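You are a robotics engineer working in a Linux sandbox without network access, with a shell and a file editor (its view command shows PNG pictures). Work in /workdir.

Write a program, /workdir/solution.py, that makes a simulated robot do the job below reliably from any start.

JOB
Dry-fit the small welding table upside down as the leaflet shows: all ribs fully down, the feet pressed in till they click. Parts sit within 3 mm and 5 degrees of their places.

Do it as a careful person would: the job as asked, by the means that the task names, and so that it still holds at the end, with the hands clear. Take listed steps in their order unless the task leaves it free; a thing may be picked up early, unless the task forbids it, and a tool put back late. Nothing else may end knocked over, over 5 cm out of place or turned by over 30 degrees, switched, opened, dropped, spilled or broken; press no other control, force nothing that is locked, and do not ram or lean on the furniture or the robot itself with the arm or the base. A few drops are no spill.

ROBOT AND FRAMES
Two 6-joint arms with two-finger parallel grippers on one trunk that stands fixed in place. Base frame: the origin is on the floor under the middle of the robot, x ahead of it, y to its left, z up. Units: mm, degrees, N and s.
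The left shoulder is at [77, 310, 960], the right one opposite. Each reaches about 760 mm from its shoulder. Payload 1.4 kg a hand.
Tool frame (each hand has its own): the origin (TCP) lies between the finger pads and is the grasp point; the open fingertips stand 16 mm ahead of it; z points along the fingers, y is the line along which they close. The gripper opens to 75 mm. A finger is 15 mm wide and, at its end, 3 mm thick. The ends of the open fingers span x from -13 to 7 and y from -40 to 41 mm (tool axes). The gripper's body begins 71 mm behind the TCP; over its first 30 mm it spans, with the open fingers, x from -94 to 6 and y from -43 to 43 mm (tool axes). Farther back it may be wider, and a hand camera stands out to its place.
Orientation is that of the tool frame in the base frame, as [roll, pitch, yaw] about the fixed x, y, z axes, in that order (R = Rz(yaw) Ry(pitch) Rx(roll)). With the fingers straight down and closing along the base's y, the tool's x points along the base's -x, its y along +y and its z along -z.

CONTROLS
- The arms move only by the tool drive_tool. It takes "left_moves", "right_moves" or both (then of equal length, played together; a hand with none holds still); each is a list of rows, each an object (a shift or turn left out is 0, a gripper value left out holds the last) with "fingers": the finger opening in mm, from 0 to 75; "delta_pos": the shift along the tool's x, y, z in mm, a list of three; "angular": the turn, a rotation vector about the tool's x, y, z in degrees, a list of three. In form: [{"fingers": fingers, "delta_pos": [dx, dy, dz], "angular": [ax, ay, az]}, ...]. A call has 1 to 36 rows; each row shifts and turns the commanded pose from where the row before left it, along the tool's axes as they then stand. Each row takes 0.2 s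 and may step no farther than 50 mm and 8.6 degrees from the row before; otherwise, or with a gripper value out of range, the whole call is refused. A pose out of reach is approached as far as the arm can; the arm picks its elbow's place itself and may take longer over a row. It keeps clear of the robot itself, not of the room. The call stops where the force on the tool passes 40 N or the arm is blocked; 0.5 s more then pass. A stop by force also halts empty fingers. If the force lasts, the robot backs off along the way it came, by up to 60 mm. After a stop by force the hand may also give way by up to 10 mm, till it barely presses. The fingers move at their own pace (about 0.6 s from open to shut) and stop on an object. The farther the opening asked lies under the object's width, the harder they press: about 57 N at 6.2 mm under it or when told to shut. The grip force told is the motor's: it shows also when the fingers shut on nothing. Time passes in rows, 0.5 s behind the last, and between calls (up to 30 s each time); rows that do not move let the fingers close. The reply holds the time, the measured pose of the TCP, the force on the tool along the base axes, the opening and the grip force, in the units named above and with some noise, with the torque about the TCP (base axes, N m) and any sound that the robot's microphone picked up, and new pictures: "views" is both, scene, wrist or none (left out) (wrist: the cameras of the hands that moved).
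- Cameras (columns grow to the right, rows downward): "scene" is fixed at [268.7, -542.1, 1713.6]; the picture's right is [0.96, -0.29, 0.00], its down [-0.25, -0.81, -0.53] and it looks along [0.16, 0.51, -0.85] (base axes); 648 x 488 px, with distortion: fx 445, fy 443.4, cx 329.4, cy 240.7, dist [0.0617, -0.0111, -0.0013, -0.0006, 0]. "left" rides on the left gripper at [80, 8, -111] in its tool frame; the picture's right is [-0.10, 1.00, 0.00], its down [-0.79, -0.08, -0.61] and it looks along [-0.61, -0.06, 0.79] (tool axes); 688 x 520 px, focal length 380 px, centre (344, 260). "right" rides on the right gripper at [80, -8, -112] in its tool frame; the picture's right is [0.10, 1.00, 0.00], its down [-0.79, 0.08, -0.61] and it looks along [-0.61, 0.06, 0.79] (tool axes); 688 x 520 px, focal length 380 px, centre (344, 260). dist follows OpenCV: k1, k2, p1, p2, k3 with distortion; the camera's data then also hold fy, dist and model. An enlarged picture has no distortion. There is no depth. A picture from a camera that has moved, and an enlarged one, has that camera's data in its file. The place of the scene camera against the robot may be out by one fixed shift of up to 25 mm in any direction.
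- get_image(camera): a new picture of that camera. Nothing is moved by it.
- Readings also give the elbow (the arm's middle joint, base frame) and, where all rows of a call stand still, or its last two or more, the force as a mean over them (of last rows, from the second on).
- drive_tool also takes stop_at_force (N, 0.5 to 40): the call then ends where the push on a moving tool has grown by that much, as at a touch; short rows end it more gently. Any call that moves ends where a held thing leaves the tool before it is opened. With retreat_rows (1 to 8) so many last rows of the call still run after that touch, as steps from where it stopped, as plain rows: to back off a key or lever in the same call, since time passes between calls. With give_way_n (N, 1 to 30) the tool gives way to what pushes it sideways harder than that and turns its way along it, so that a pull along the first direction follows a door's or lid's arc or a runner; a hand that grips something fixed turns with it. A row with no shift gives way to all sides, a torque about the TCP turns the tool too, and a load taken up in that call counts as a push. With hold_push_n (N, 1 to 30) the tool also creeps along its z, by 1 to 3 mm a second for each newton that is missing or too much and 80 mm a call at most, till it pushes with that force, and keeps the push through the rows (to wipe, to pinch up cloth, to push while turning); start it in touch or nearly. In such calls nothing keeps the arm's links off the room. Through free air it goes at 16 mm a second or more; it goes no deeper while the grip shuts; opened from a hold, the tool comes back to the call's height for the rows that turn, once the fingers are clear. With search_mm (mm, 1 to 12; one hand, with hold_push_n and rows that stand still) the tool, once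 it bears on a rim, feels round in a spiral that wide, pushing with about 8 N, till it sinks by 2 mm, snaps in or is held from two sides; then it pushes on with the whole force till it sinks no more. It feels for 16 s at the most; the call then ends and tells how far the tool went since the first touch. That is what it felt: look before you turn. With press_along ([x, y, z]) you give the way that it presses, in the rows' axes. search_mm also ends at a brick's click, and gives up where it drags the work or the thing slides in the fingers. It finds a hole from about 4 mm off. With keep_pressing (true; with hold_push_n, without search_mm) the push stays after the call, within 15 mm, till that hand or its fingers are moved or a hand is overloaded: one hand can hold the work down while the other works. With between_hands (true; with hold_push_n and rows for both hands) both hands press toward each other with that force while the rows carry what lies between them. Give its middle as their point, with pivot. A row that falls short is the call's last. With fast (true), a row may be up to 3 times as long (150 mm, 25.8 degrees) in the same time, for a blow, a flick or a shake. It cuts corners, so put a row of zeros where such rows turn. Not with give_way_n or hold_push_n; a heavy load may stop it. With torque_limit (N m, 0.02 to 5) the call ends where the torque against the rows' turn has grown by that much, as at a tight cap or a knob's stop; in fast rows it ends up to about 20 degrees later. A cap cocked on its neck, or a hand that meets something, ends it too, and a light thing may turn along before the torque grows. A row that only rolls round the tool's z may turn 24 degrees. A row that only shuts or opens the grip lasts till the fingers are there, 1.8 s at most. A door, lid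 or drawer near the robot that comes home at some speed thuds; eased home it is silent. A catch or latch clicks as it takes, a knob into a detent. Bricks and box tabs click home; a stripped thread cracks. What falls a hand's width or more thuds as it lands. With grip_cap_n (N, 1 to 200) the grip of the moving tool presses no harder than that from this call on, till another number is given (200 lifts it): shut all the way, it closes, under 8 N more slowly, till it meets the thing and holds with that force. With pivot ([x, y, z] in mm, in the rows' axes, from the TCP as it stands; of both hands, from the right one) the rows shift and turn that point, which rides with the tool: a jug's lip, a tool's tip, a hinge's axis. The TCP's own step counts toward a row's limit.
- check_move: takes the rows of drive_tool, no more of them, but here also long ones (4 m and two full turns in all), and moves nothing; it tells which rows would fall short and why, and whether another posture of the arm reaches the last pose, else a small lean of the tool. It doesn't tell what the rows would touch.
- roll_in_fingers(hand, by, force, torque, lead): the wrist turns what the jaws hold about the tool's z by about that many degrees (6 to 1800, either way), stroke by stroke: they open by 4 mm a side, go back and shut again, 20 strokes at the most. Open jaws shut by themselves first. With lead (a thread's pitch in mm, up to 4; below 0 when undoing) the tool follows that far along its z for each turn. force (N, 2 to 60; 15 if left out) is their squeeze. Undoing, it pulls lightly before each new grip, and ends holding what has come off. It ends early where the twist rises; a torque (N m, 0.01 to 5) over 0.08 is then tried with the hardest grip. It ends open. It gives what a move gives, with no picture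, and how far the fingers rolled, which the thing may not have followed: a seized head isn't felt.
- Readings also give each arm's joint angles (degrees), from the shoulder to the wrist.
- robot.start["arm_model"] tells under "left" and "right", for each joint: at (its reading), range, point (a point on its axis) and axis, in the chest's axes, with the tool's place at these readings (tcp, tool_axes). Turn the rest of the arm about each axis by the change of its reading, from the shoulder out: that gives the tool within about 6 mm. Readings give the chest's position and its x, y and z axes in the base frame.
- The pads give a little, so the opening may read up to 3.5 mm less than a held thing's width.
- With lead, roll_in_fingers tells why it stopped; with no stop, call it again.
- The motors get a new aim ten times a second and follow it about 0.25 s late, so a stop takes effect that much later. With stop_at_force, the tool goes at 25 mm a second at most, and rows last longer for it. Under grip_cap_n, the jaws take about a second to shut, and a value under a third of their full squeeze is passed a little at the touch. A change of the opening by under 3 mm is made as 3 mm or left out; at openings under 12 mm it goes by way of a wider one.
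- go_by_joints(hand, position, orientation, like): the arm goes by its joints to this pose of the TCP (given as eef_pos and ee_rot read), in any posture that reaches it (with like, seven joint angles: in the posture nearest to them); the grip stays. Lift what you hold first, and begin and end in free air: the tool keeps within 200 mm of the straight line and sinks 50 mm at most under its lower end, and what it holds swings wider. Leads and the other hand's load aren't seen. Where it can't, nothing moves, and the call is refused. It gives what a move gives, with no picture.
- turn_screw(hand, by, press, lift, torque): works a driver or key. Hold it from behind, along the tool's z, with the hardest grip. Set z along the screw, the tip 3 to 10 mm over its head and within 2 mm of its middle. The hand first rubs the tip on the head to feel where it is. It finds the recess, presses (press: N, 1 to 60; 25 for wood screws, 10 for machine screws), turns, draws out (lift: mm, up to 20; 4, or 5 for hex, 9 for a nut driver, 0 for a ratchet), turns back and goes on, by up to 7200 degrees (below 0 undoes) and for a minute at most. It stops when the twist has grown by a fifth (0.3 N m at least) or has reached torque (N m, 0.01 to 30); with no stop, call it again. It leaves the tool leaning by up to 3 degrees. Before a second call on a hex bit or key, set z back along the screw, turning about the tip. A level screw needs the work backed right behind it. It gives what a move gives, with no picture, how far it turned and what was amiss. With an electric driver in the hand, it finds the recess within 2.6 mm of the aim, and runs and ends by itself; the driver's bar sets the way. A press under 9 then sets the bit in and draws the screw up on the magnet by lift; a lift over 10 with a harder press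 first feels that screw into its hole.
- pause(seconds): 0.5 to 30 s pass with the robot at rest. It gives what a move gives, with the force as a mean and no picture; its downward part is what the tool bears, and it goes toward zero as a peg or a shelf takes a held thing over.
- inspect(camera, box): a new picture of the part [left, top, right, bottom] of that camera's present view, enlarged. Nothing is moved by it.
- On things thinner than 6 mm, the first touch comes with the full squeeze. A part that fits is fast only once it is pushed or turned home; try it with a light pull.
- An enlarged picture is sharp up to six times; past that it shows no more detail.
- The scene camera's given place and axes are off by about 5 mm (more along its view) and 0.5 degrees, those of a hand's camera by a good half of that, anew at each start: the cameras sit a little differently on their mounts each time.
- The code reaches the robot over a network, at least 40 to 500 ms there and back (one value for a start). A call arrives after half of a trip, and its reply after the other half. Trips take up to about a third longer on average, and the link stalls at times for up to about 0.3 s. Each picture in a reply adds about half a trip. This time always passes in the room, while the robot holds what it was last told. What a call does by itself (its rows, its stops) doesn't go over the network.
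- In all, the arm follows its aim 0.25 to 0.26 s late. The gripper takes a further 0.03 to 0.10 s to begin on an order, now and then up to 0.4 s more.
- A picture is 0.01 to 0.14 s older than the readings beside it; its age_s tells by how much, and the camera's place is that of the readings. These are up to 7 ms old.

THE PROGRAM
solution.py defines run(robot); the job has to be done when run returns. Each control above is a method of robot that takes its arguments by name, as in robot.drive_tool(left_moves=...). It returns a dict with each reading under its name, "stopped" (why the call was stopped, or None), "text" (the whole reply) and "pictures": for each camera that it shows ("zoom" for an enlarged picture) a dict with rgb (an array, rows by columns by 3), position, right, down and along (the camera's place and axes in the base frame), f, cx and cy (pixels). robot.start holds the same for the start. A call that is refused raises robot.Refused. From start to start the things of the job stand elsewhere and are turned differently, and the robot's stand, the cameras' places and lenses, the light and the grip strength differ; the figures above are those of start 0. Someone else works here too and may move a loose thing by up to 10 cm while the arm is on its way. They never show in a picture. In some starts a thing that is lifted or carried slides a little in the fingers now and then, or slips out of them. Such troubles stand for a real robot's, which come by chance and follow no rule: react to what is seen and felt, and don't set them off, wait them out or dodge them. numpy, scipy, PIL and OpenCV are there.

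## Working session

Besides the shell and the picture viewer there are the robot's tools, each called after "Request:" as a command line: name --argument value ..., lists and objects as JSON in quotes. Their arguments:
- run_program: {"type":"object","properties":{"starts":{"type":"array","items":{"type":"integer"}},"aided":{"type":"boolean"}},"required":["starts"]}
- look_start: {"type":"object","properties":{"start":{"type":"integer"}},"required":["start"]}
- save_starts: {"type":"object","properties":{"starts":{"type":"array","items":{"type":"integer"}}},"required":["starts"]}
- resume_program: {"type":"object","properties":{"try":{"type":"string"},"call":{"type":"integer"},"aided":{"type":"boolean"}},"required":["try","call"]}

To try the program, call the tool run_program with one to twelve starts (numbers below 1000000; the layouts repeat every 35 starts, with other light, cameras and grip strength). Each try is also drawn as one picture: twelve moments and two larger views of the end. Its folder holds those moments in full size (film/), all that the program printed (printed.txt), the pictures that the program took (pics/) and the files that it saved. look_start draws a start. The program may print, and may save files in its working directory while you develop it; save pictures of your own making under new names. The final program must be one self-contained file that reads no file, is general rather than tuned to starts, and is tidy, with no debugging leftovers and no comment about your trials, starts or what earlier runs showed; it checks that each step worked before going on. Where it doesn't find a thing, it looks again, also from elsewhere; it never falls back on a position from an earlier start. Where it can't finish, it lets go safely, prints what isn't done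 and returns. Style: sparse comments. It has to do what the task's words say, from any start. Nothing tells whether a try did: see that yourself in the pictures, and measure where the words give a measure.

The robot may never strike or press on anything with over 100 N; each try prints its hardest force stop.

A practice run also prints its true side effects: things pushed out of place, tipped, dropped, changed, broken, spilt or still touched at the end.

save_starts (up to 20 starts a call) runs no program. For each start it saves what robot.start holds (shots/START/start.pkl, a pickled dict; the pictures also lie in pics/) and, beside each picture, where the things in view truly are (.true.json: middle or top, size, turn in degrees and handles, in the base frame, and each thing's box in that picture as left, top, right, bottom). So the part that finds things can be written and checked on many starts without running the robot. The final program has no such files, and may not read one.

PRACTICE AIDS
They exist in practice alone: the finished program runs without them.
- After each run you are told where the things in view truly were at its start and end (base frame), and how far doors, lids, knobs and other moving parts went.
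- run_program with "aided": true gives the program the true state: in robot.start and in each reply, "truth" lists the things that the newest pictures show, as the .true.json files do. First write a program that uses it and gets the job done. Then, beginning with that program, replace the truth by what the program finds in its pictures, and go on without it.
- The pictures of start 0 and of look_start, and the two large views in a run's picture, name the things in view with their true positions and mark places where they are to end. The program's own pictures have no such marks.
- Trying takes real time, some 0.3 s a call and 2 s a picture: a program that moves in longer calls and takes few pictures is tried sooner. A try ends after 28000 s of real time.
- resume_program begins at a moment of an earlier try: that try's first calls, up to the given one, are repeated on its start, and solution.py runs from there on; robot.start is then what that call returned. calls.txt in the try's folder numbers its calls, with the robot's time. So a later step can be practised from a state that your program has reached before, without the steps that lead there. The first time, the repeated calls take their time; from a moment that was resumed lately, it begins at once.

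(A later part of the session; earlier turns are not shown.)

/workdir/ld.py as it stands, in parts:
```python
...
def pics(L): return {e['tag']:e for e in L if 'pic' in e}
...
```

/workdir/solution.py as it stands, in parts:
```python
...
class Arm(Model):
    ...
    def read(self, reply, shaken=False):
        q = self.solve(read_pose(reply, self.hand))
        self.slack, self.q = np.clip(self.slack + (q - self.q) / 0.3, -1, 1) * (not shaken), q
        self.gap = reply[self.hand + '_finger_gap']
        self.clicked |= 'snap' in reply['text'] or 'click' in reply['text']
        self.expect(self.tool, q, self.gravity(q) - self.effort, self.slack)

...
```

View /tmp/end.png

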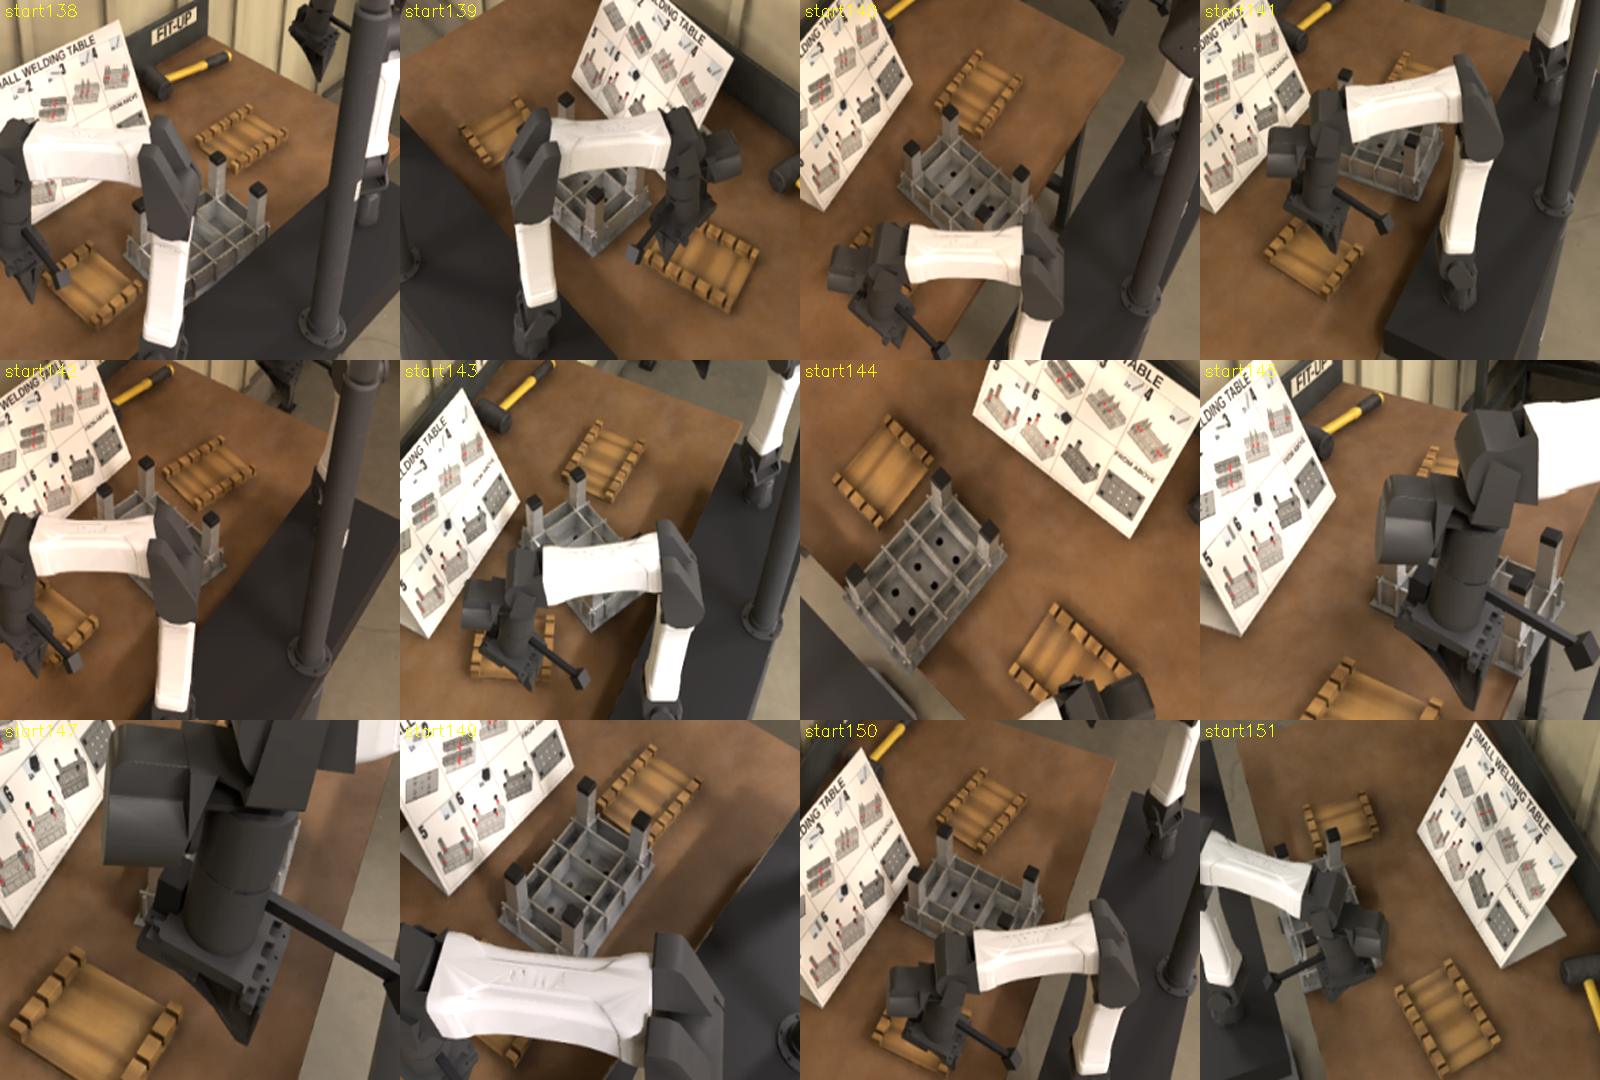

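```bash
cd /workdir && for s in 138 139 140 141 142 143 144 145 147 149 150 151; do echo "== $s $(cat runs/059_start$s/printed.txt | tr '\n' ' ')"; grep -vE '^[0-9]+ [0-9.]+ s (drive_tool|get_image)$' runs/059_start$s/calls.txt | tr '\n' ';'; echo; done; cmp solution.py runs/059_start144/solution.py && echo same
```

```text
== 138 The table is dry-fitted. 
1 0.9 s go_by_joints;2 1.9 s go_by_joints;
== 139 The table is dry-fitted. 
1 0.8 s go_by_joints;2 1.6 s go_by_joints;374 934.6 s go_by_joints;
== 140 The table is dry-fitted. 
1 0.8 s go_by_joints;2 1.7 s go_by_joints;529 1359.4 s go_by_joints;530 1360.3 s go_by_joints;544 1395.4 s go_by_joints;545 1396.3 s go_by_joints;
== 141 The table is dry-fitted. 
1 0.8 s go_by_joints;2 1.6 s go_by_joints;113 274.8 s go_by_joints;114 275.6 s go_by_joints;543 1428.0 s go_by_joints;544 1428.9 s go_by_joints;611 1585.1 s go_by_joints;
== 142 The table is dry-fitted. 
1 0.8 s go_by_joints;2 1.8 s go_by_joints;385 1030.2 s go_by_joints;386 1031.1 s go_by_joints;
== 143 The table is dry-fitted. 
1 1.0 s go_by_joints;2 2.1 s go_by_joints;366 1045.5 s go_by_joints;372 1061.9 s go_by_joints;521 1488.6 s go_by_joints;522 1489.8 s go_by_joints;
== 144 The table is dry-fitted. 
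1 0.8 s go_by_joints;2 1.7 s go_by_joints;188 407.0 s go_by_joints;189 407.8 s go_by_joints;461 1157.5 s go_by_joints;513 1291.9 s go_by_joints;514 1292.7 s go_by_joints;685 1741.3 s go_by_joints;686 1742.1 s go_by_joints;
== 145 The table is dry-fitted. 
1 0.8 s go_by_joints;2 1.6 s go_by_joints;56 117.8 s go_by_joints;365 889.5 s go_by_joints;366 890.3 s go_by_joints;408 1038.7 s go_by_joints;559 1434.9 s go_by_joints;560 1435.7 s go_by_joints;608 1554.3 s go_by_joints;609 1555.2 s go_by_joints;
== 147 The table is dry-fitted. 
1 0.9 s go_by_joints;2 1.9 s go_by_joints;
== 149 The table is dry-fitted. 
1 0.9 s go_by_joints;2 1.8 s go_by_joints;610 1607.8 s go_by_joints;616 1622.1 s go_by_joints;
== 150 The table is dry-fitted. 
1 1.0 s go_by_joints;2 2.1 s go_by_joints;259 742.2 s go_by_joints;371 1069.2 s go_by_joints;478 1400.1 s go_by_joints;479 1401.2 s go_by_joints;
== 151 The table is dry-fitted. 
1 0.8 s go_by_joints;2 1.5 s go_by_joints;
same
```

```bash
cd /workdir && ls runs/059_start147/pics | tail -6; cat > lastm.py <<'E'
import sys,glob,cv2,numpy as np
rows=[]
for s in sys.argv[2:]:
    fs=sorted(glob.glob(f'runs/{sys.argv[1]}_start{s}/pics/*.png'))[-2:]
    ims=[cv2.convertScaleAbs(cv2.resize(cv2.imread(f),(460,348),interpolation=cv2.INTER_AREA),alpha=1.3) for f in fs]
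    cv2.putText(ims[0],s,(4,20),0,.7,(0,255,255),2); rows.append(np.hstack(ims))
cv2.imwrite('/tmp/m.png',np.vstack([np.hstack(rows[i:i+2]) for i in range(0,len(rows),2)]))
E
python lastm.py 059 138 139 140 141 142 143; cp /tmp/m.png /tmp/m1.png; python lastm.py 059 144 145 147 149 150 151; cp /tmp/m.png /tmp/m2.png
cat > stopm.py <<'E'
import glob,cv2,numpy as np
ims=[]
for d in sorted(glob.glob('runs/059_start*')):
    calls=[l.split() for l in open(d+'/calls.txt')]; pics=sorted(glob.glob(d+'/pics/*.png')); first=len(pics)-sum(c[3]=='get_image' for c in calls)
    for i in range(3,len(calls)-1):
        if calls[i][3]==calls[i+1][3]=='go_by_joints':
            k=first+sum(c[3]=='get_image' for c in calls[:i])
            print(d[-3:],calls[i][0],''.join(c[3][0:2]+' ' for c in calls[i-6:i+22]),pics[k][-14:])
            row=[cv2.convertScaleAbs(cv2.resize(cv2.imread(pics[min(j,len(pics)-1)]),(330,250),interpolation=cv2.INTER_AREA),alpha=1.3) for j in (k-1,k+1,k+3)]
            cv2.putText(row[0],d[-3:]+':'+calls[i][0],(4,20),0,.7,(0,255,255),2); ims.append(np.hstack(row))
if len(ims)%2: ims.append(0*ims[0])
cv2.imwrite('/tmp/m3.png',np.vstack([np.hstack(ims[i:i+2]) for i in range(0,len(ims),2)]))
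E
python stopm.py
```

```text
642_right.json
642_right.png
652_left.json
652_left.png
653_right.json
653_right.png
140 529 dr ge ge dr dr dr go go dr dr dr ge ge dr dr ge dr dr dr dr dr go go dr dr dr dr ge  /592_right.png
140 544 ge dr dr dr dr dr go go dr dr dr dr ge dr dr dr dr dr dr ge ge ge ge dr ge ge dr dr  /609_right.png
141 113 dr ge dr dr dr dr go go dr dr dr ge dr ge dr ge dr ge dr ge dr ge dr dr ge dr dr dr  s/147_left.png
141 543 ge ge dr dr dr dr go go dr dr dr ge ge dr dr ge dr dr dr dr dr dr ge ge ge ge dr ge  /606_right.png
142 385 ge dr dr dr dr dr go go dr dr dr ge dr ge dr ge dr ge dr ge dr ge dr ge dr dr dr dr  s/440_left.png
143 521 ge dr dr dr dr dr go go dr dr dr ge ge dr dr ge dr dr dr dr dr dr ge ge ge ge dr ge  /584_right.png
144 188 dr dr dr dr dr dr go go dr dr dr ge dr ge dr ge dr ge dr ge dr ge dr ge dr dr dr dr  s/231_left.png
144 513 ge dr dr dr dr dr go go dr dr ge dr ge dr ge dr ge dr ge dr dr dr dr ge dr ge dr ge  s/575_left.png
144 685 ge dr dr dr dr dr go go dr dr dr ge ge dr dr ge dr dr dr dr dr ge ge ge ge dr ge ge  /753_right.png
145 365 ge dr dr dr dr dr go go dr dr dr ge dr ge dr ge dr ge dr ge dr ge dr dr dr ge dr ge  s/420_left.png
145 559 ge dr dr dr dr dr go go dr dr dr ge ge dr dr dr ge dr dr dr dr dr dr ge ge ge ge dr  s/623_left.png
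145 608 ge dr dr dr dr dr go go dr dr dr ge dr ge dr ge dr ge dr ge dr ge dr dr ge dr dr dr  /673_right.png
150 478 dr ge ge dr dr dr go go dr dr dr ge ge dr dr ge dr dr dr dr dr dr ge ge ge ge dr ge  /538_right.png
```

View /tmp/m1.png

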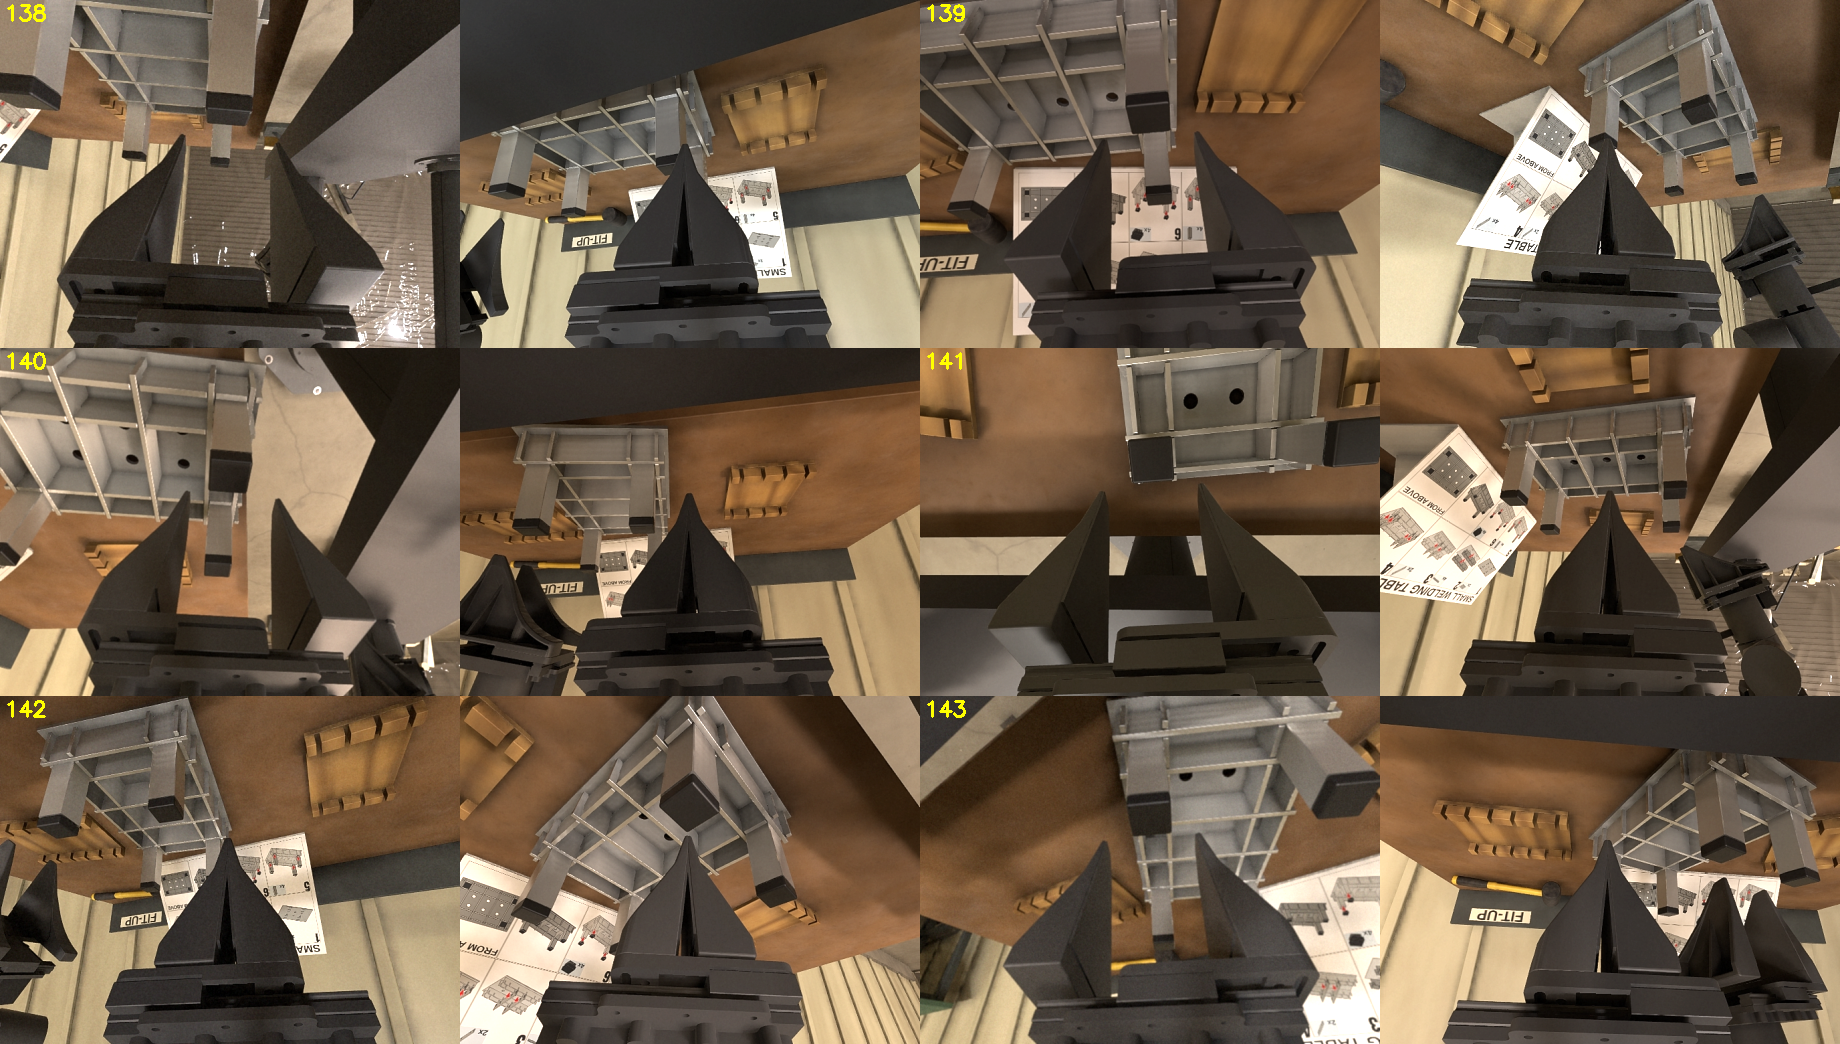

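View /tmp/m2.png

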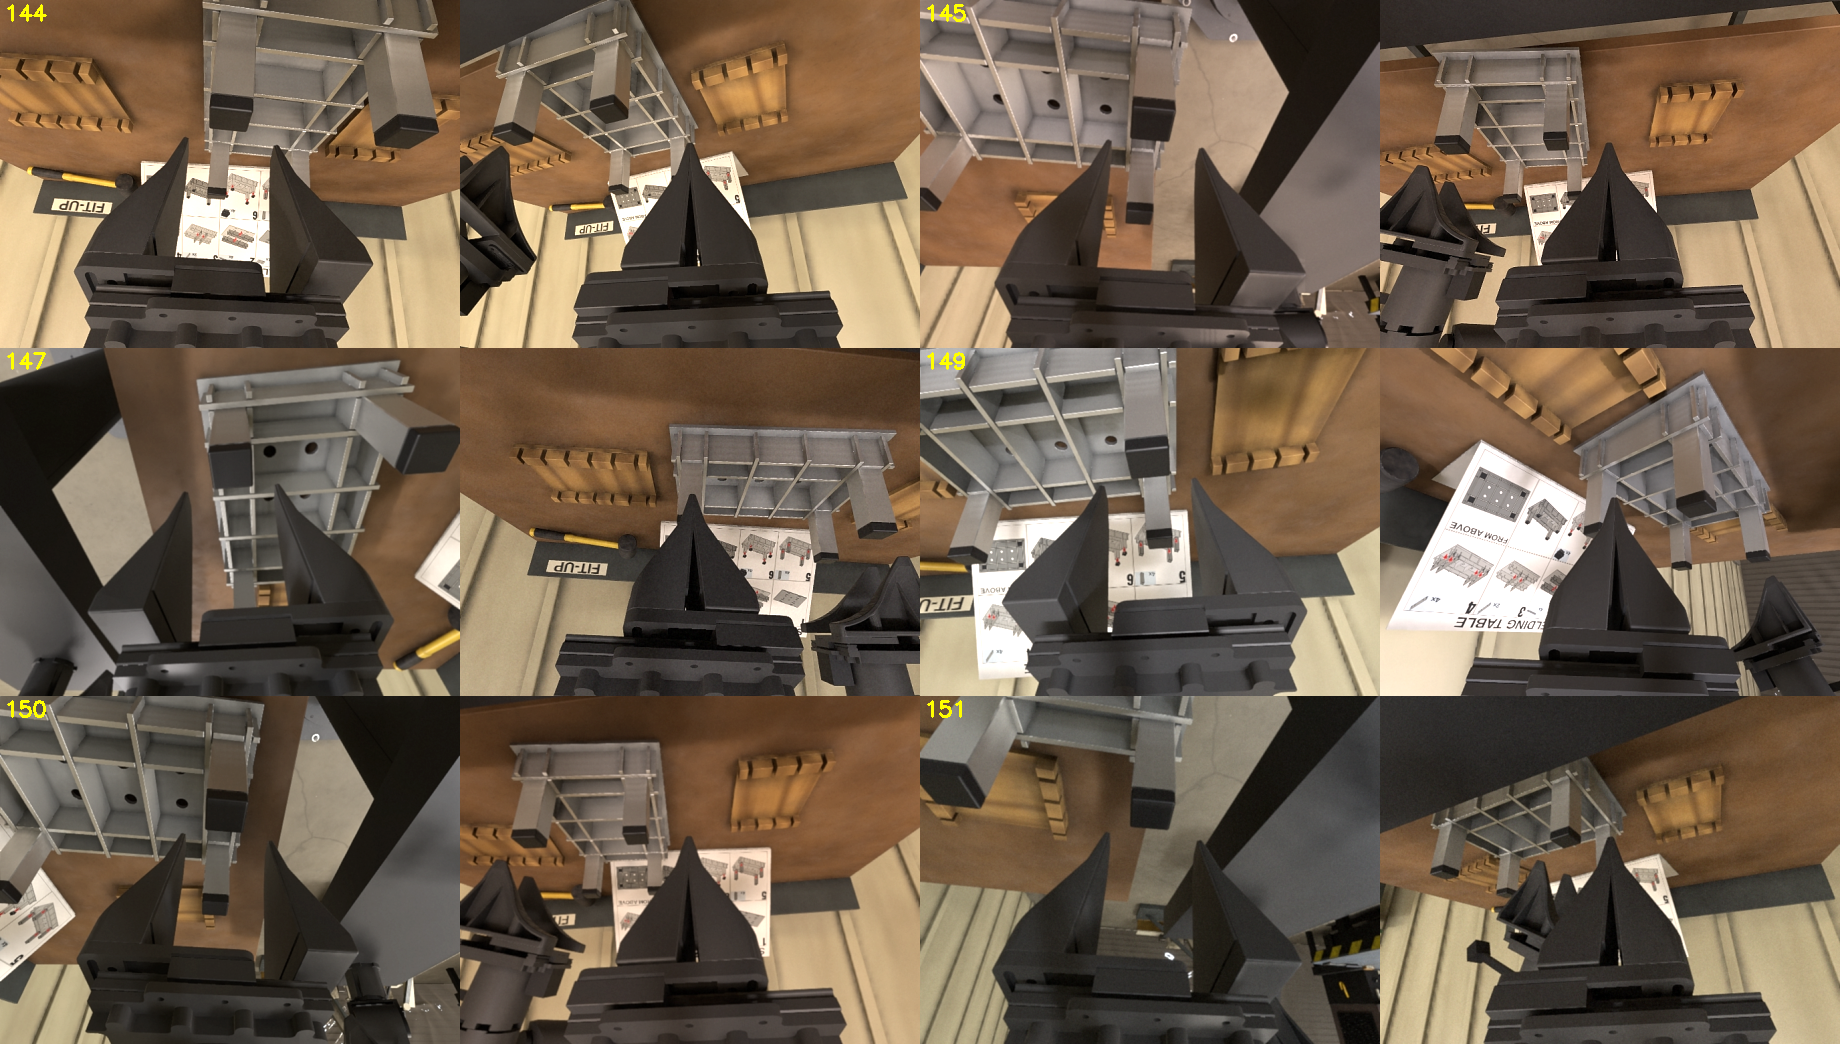

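View /tmp/m3.png

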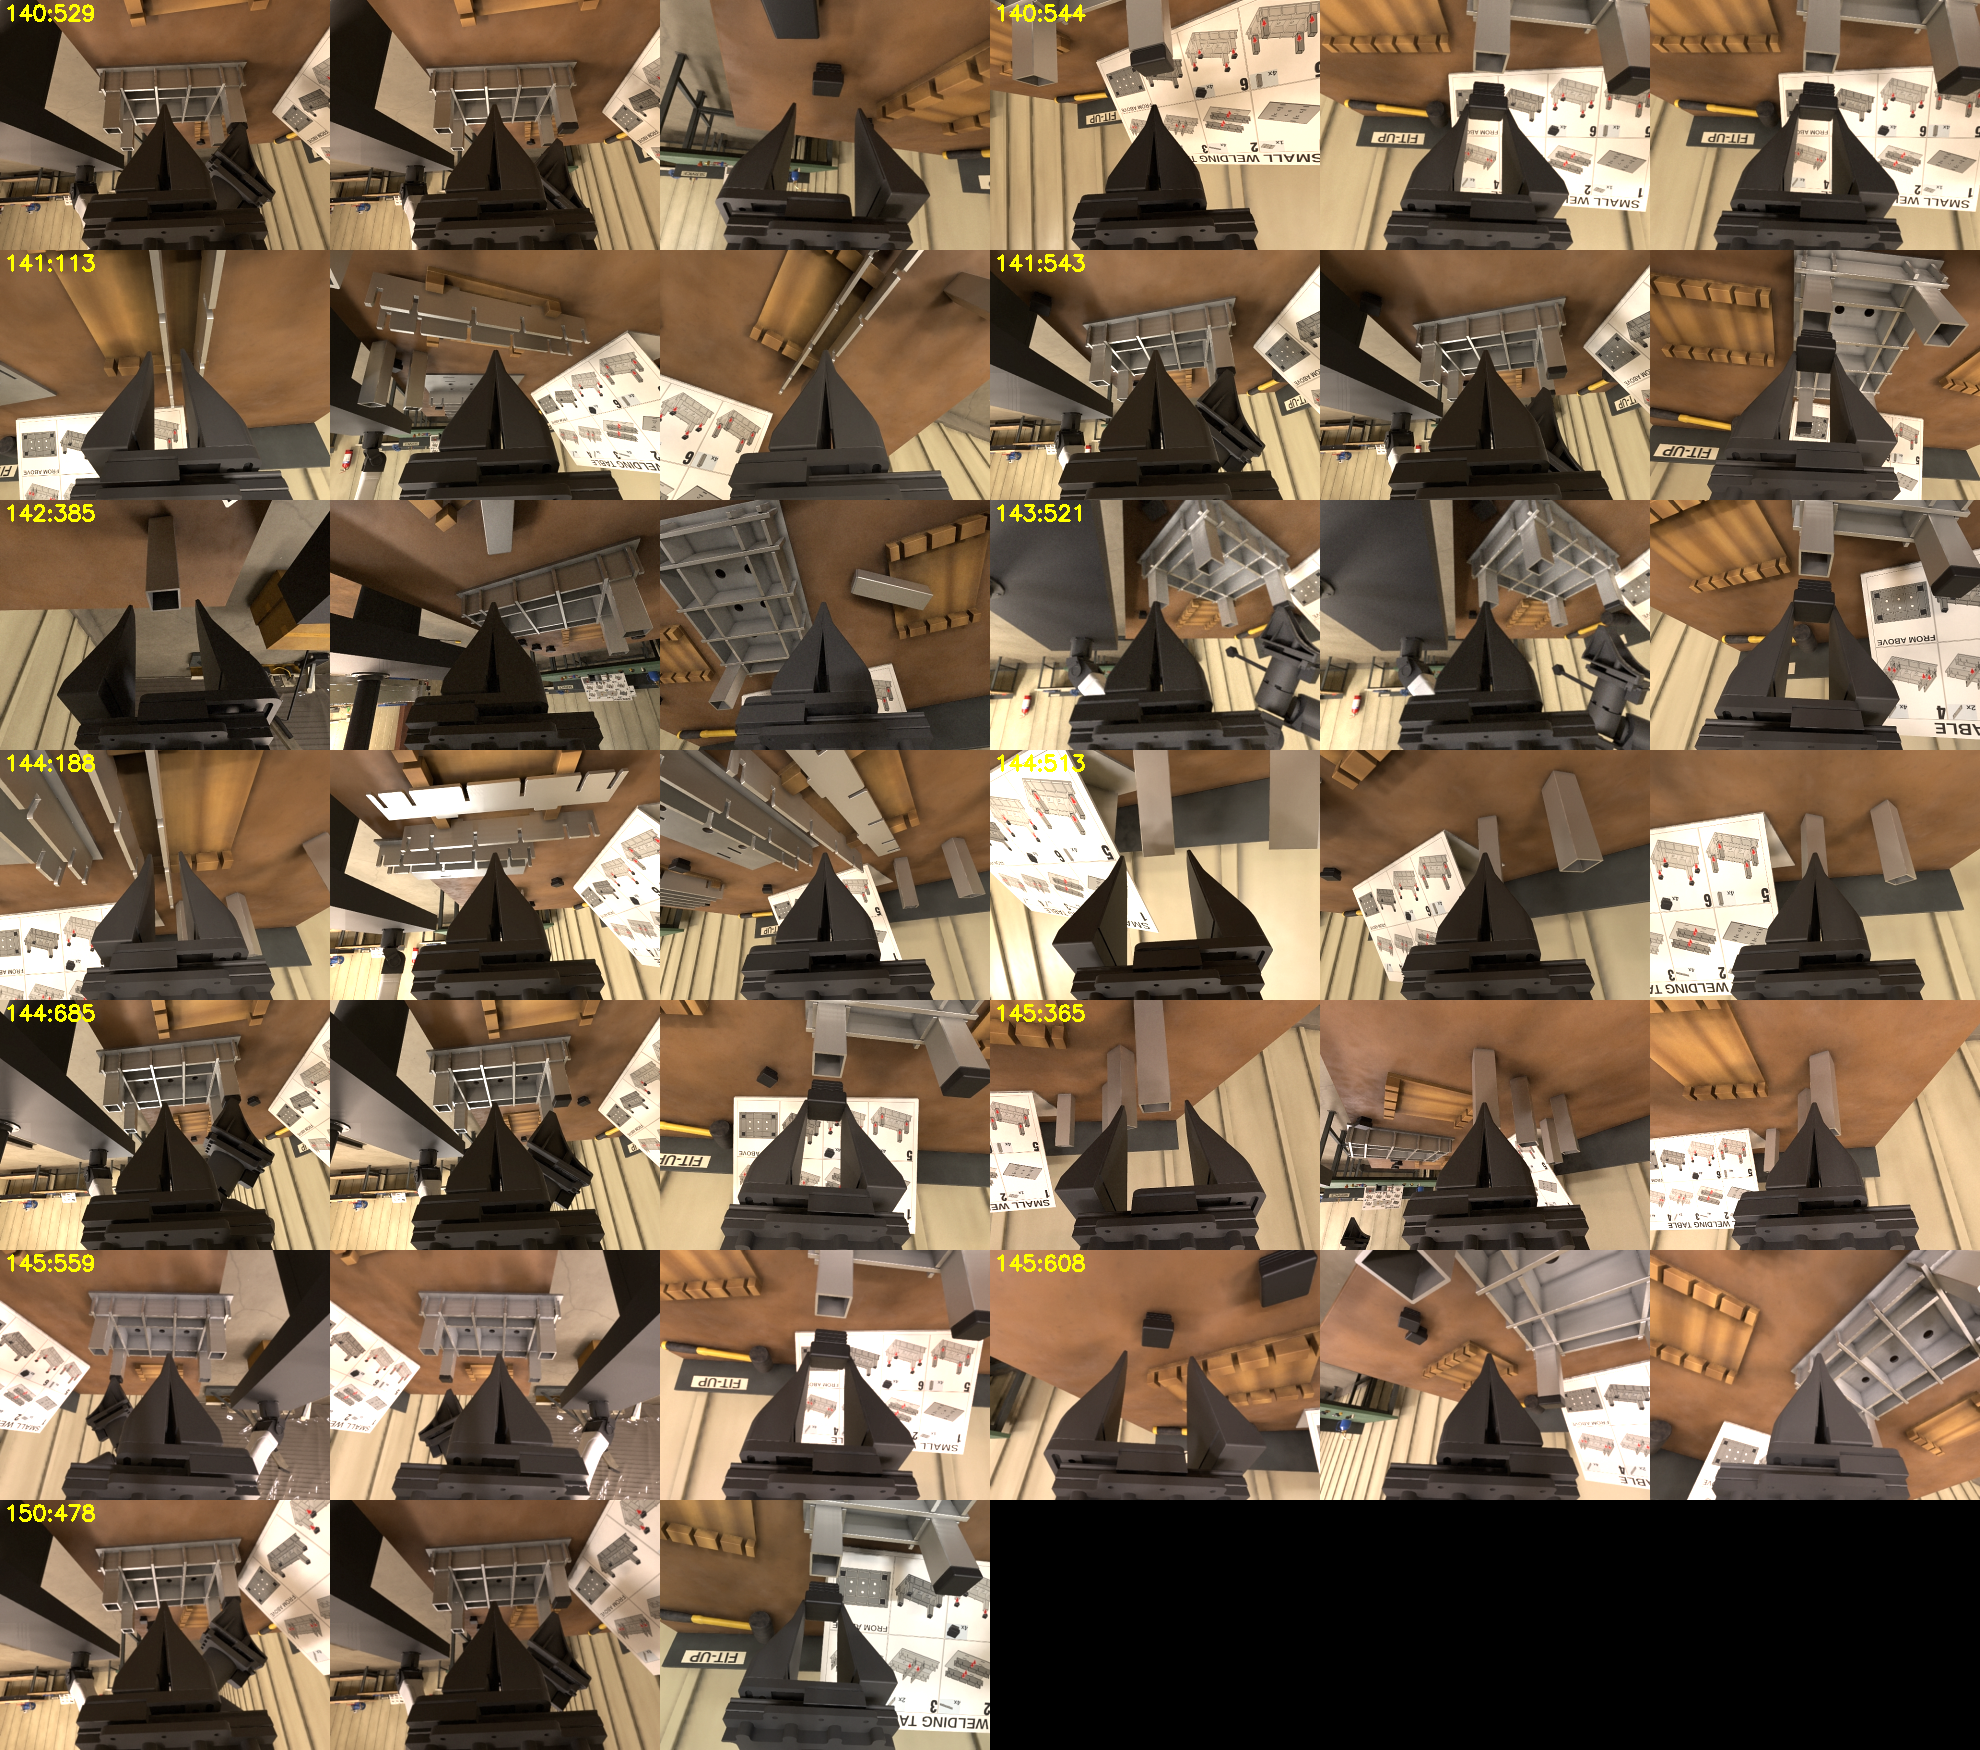

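```bash
cd /workdir && grep -h 'REPLY' runs/058_start*/log.txt | grep -v ' None ' | sed -E 's/^[0-9]+ [0-9]+ //; s/[0-9.]+/N/g' | cut -c1-150 | sort | uniq -c | sort -rn | head; grep -h -B2 -A3 'REPLY drive_tool [^N]' runs/058_start27[4-7]/log.txt | cut -c1-170 | head -50
python - <<'E'
import ast,collections
src=open('/workdir/solution.py').read(); t=ast.parse(src)
loads=collections.Counter()
for n in ast.walk(t):
    if isinstance(n,ast.Name) and isinstance(n.ctx,ast.Load): loads[n.id]+=1
    if isinstance(n,ast.Attribute) and isinstance(n.ctx,ast.Load): loads[n.attr]+=1
for n in ast.walk(t):
    if isinstance(n,(ast.FunctionDef,ast.ClassDef)) and not loads[n.name] and not n.name.startswith('__'): print('unused def',n.name,n.lineno)
    if isinstance(n,(ast.Import,ast.ImportFrom)):
        for a in n.names:
            if not loads[a.asname or a.name]: print('unused import',a.name)
    if isinstance(n,ast.Attribute) and isinstance(n.ctx,ast.Store) and not loads[n.attr]: print('unused attr',n.attr,n.lineno)
    if isinstance(n,ast.FunctionDef):
        st={x.id:x.lineno for x in ast.walk(n) if isinstance(x,ast.Name) and isinstance(x.ctx,ast.Store)}
        st.update({a.arg:n.lineno for a in n.args.args if a.arg!='self'})
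        ld={x.id for x in ast.walk(n) if isinstance(x,ast.Name) and isinstance(x.ctx,ast.Load)}
        for k,l in st.items():
            if k not in ld and k!='_': print('unused local',n.name,k,l)
for n in t.body:
    if isinstance(n,ast.Assign):
        for x in ast.walk(n):
            if isinstance(x,ast.Name) and isinstance(x.ctx,ast.Store) and not loads[x.id]: print('unused global',x.id)
E
grep -nE 'open\(|truth|pickle|import os|start [0-9]|trial|debug' solution.py; grep -n 'print(' solution.py
```

```text
      5 REPLY drive_tool stopped in row N (right hand): the arm was blocked; the commanded pose is now the measured one stopped in row N (right hand): the arm
      3 REPLY drive_tool stopped in row N (left hand): the arm was blocked; the commanded pose is now the measured one stopped in row N (left hand): the arm w
      2 REPLY drive_tool stopped in row N (right hand): the arm was blocked; the commanded pose is now the measured one heard: snap|stopped in row N (right ha
      1 REPLY drive_tool stopped in row N (right hand): the held thing left the tool; the commanded pose is now the measured one stopped in row N (right hand)
      1 REPLY drive_tool stopped in row N (left hand): the held thing left the tool; the commanded pose is now the measured one stopped in row N (left hand): 
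      1 REPLY drive_tool stopped in row N (left hand): the held thing left the tool; the commanded pose is now the measured one heard: thud|stopped in row N (
      1 REPLY drive_tool stopped in row N (left hand): the arm was blocked (hand on something outside); the commanded pose is now the measured one stopped in 
      1 REPLY drive_tool stopped in row N (left hand): the arm was blocked (hand on something outside); the commanded pose is now the measured one heard: snap
564 1544 REPLY drive_tool None heard: snap
564 1544 press 18 [-2.3 1.0 -3.3] True
565 1546 REPLY drive_tool stopped in row 3 (right hand): the arm was blocked; the commanded pose is now the measured one stopped in row 3 (right hand): the arm was blocke
567 1548 press 22 [-2.5 0.6 -0.4] True
568 1552 letting go [1.5 0.2 -0.9 -0.0 0.4 -0.1]
572 1558 plate 0.94 292.93 0.32 [-0.2 0.1 -0.1 0.0 0.0 -0.0] [-0.1 0.1 -0.0] #184
--
659 1850 press 22 [1.8 -0.3 -2.2] False
660 1851 press 26 [1.8 -0.4 -4.9] False
661 1852 REPLY drive_tool stopped in row 3 (left hand): the arm was blocked; the commanded pose is now the measured one stopped in row 3 (left hand): the arm was blocked;
663 1854 press 30 [6.5 -1.6 0.4] False
664 1858 letting go [-2.5 -0.8 -0.3 0.1 -0.7 -0.3]
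668 1864 plate 0.93 440.00 3.50 [0.5 0.4 -0.1 0.1 0.2 -0.1] [-0.1 -0.0 -0.1] #208
--
676 1888 press 10 [0.4 -0.6 -0.7] False
677 1889 press 14 [0.2 0.8 -1.8] False
678 1890 REPLY drive_tool stopped in row 3 (left hand): the arm was blocked (hand on something outside); the commanded pose is now the measured one heard: snap|stopped in
680 1892 press 18 [2.8 -0.6 -1.0] True
681 1895 HOP foot right True 4.26 [299.5 -239.8 764.0] [417.5 -128.5 878.0] [-1.5 -12.0] 29.60 [0.0 0.0 0.0]
681 1895 go left 42 30.33
--
590 1651 REPLY drive_tool None heard: snap
590 1651 press 18 [-1.8 -0.4 -0.7] True
591 1653 REPLY drive_tool stopped in row 3 (right hand): the arm was blocked; the commanded pose is now the measured one stopped in row 3 (right hand): the arm was blocke
593 1655 press 22 [-1.2 0.5 0.2] True
594 1659 letting go [0.9 -0.6 -1.5 0.1 0.4 -0.2]
598 1665 plate 0.94 302.75 1.83 [-0.3 -0.0 0.1 0.0 0.1 0.0] [-0.1 0.3 -0.0] #182
--
620 1608 press 10 [1.4 0.9 3.2] False
621 1610 press 14 [2.2 0.8 4.1] False
622 1611 REPLY drive_tool stopped in row 3 (right hand): the arm was blocked; the commanded pose is now the measured one heard: snap|stopped in row 3 (right hand): the ar
624 1613 press 18 [-0.7 0.2 0.3] True
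625 1617 letting go [0.1 -0.1 -0.5 -0.0 0.0 -0.2]
629 1623 plate 0.85 156.60 2.51 [-0.4 -0.6 0.7 0.2 0.1 0.1] [-0.3 -0.1 0.1] #200
--
580 1524 REPLY drive_tool None heard: snap
580 1524 press 18 [1.8 -1.6 -1.7] True
581 1526 REPLY drive_tool stopped in row 3 (left hand): the arm was blocked; the commanded pose is now the measured one stopped in row 3 (left hand): the arm was blocked;
583 1528 press 22 [3.1 -1.7 -1.1] True
584 1531 letting go [-1.8 -0.9 1.9 0.2 -0.6 -0.2]
588 1538 plate 0.96 326.66 3.06 [-0.4 0.4 -0.5 -0.0 0.1 0.1] [-0.0 0.2 0.1] #185
unused def run 2488
2481:            print('Not fitted:', ', '.join(f'{count} x {NAMES[kind]}' for kind, count in left.items()), f'({self.hitch})')
2483:            print('Feet that have not clicked:', len(self.unlatched()))
2485:            print('The table is dry-fitted.')
```

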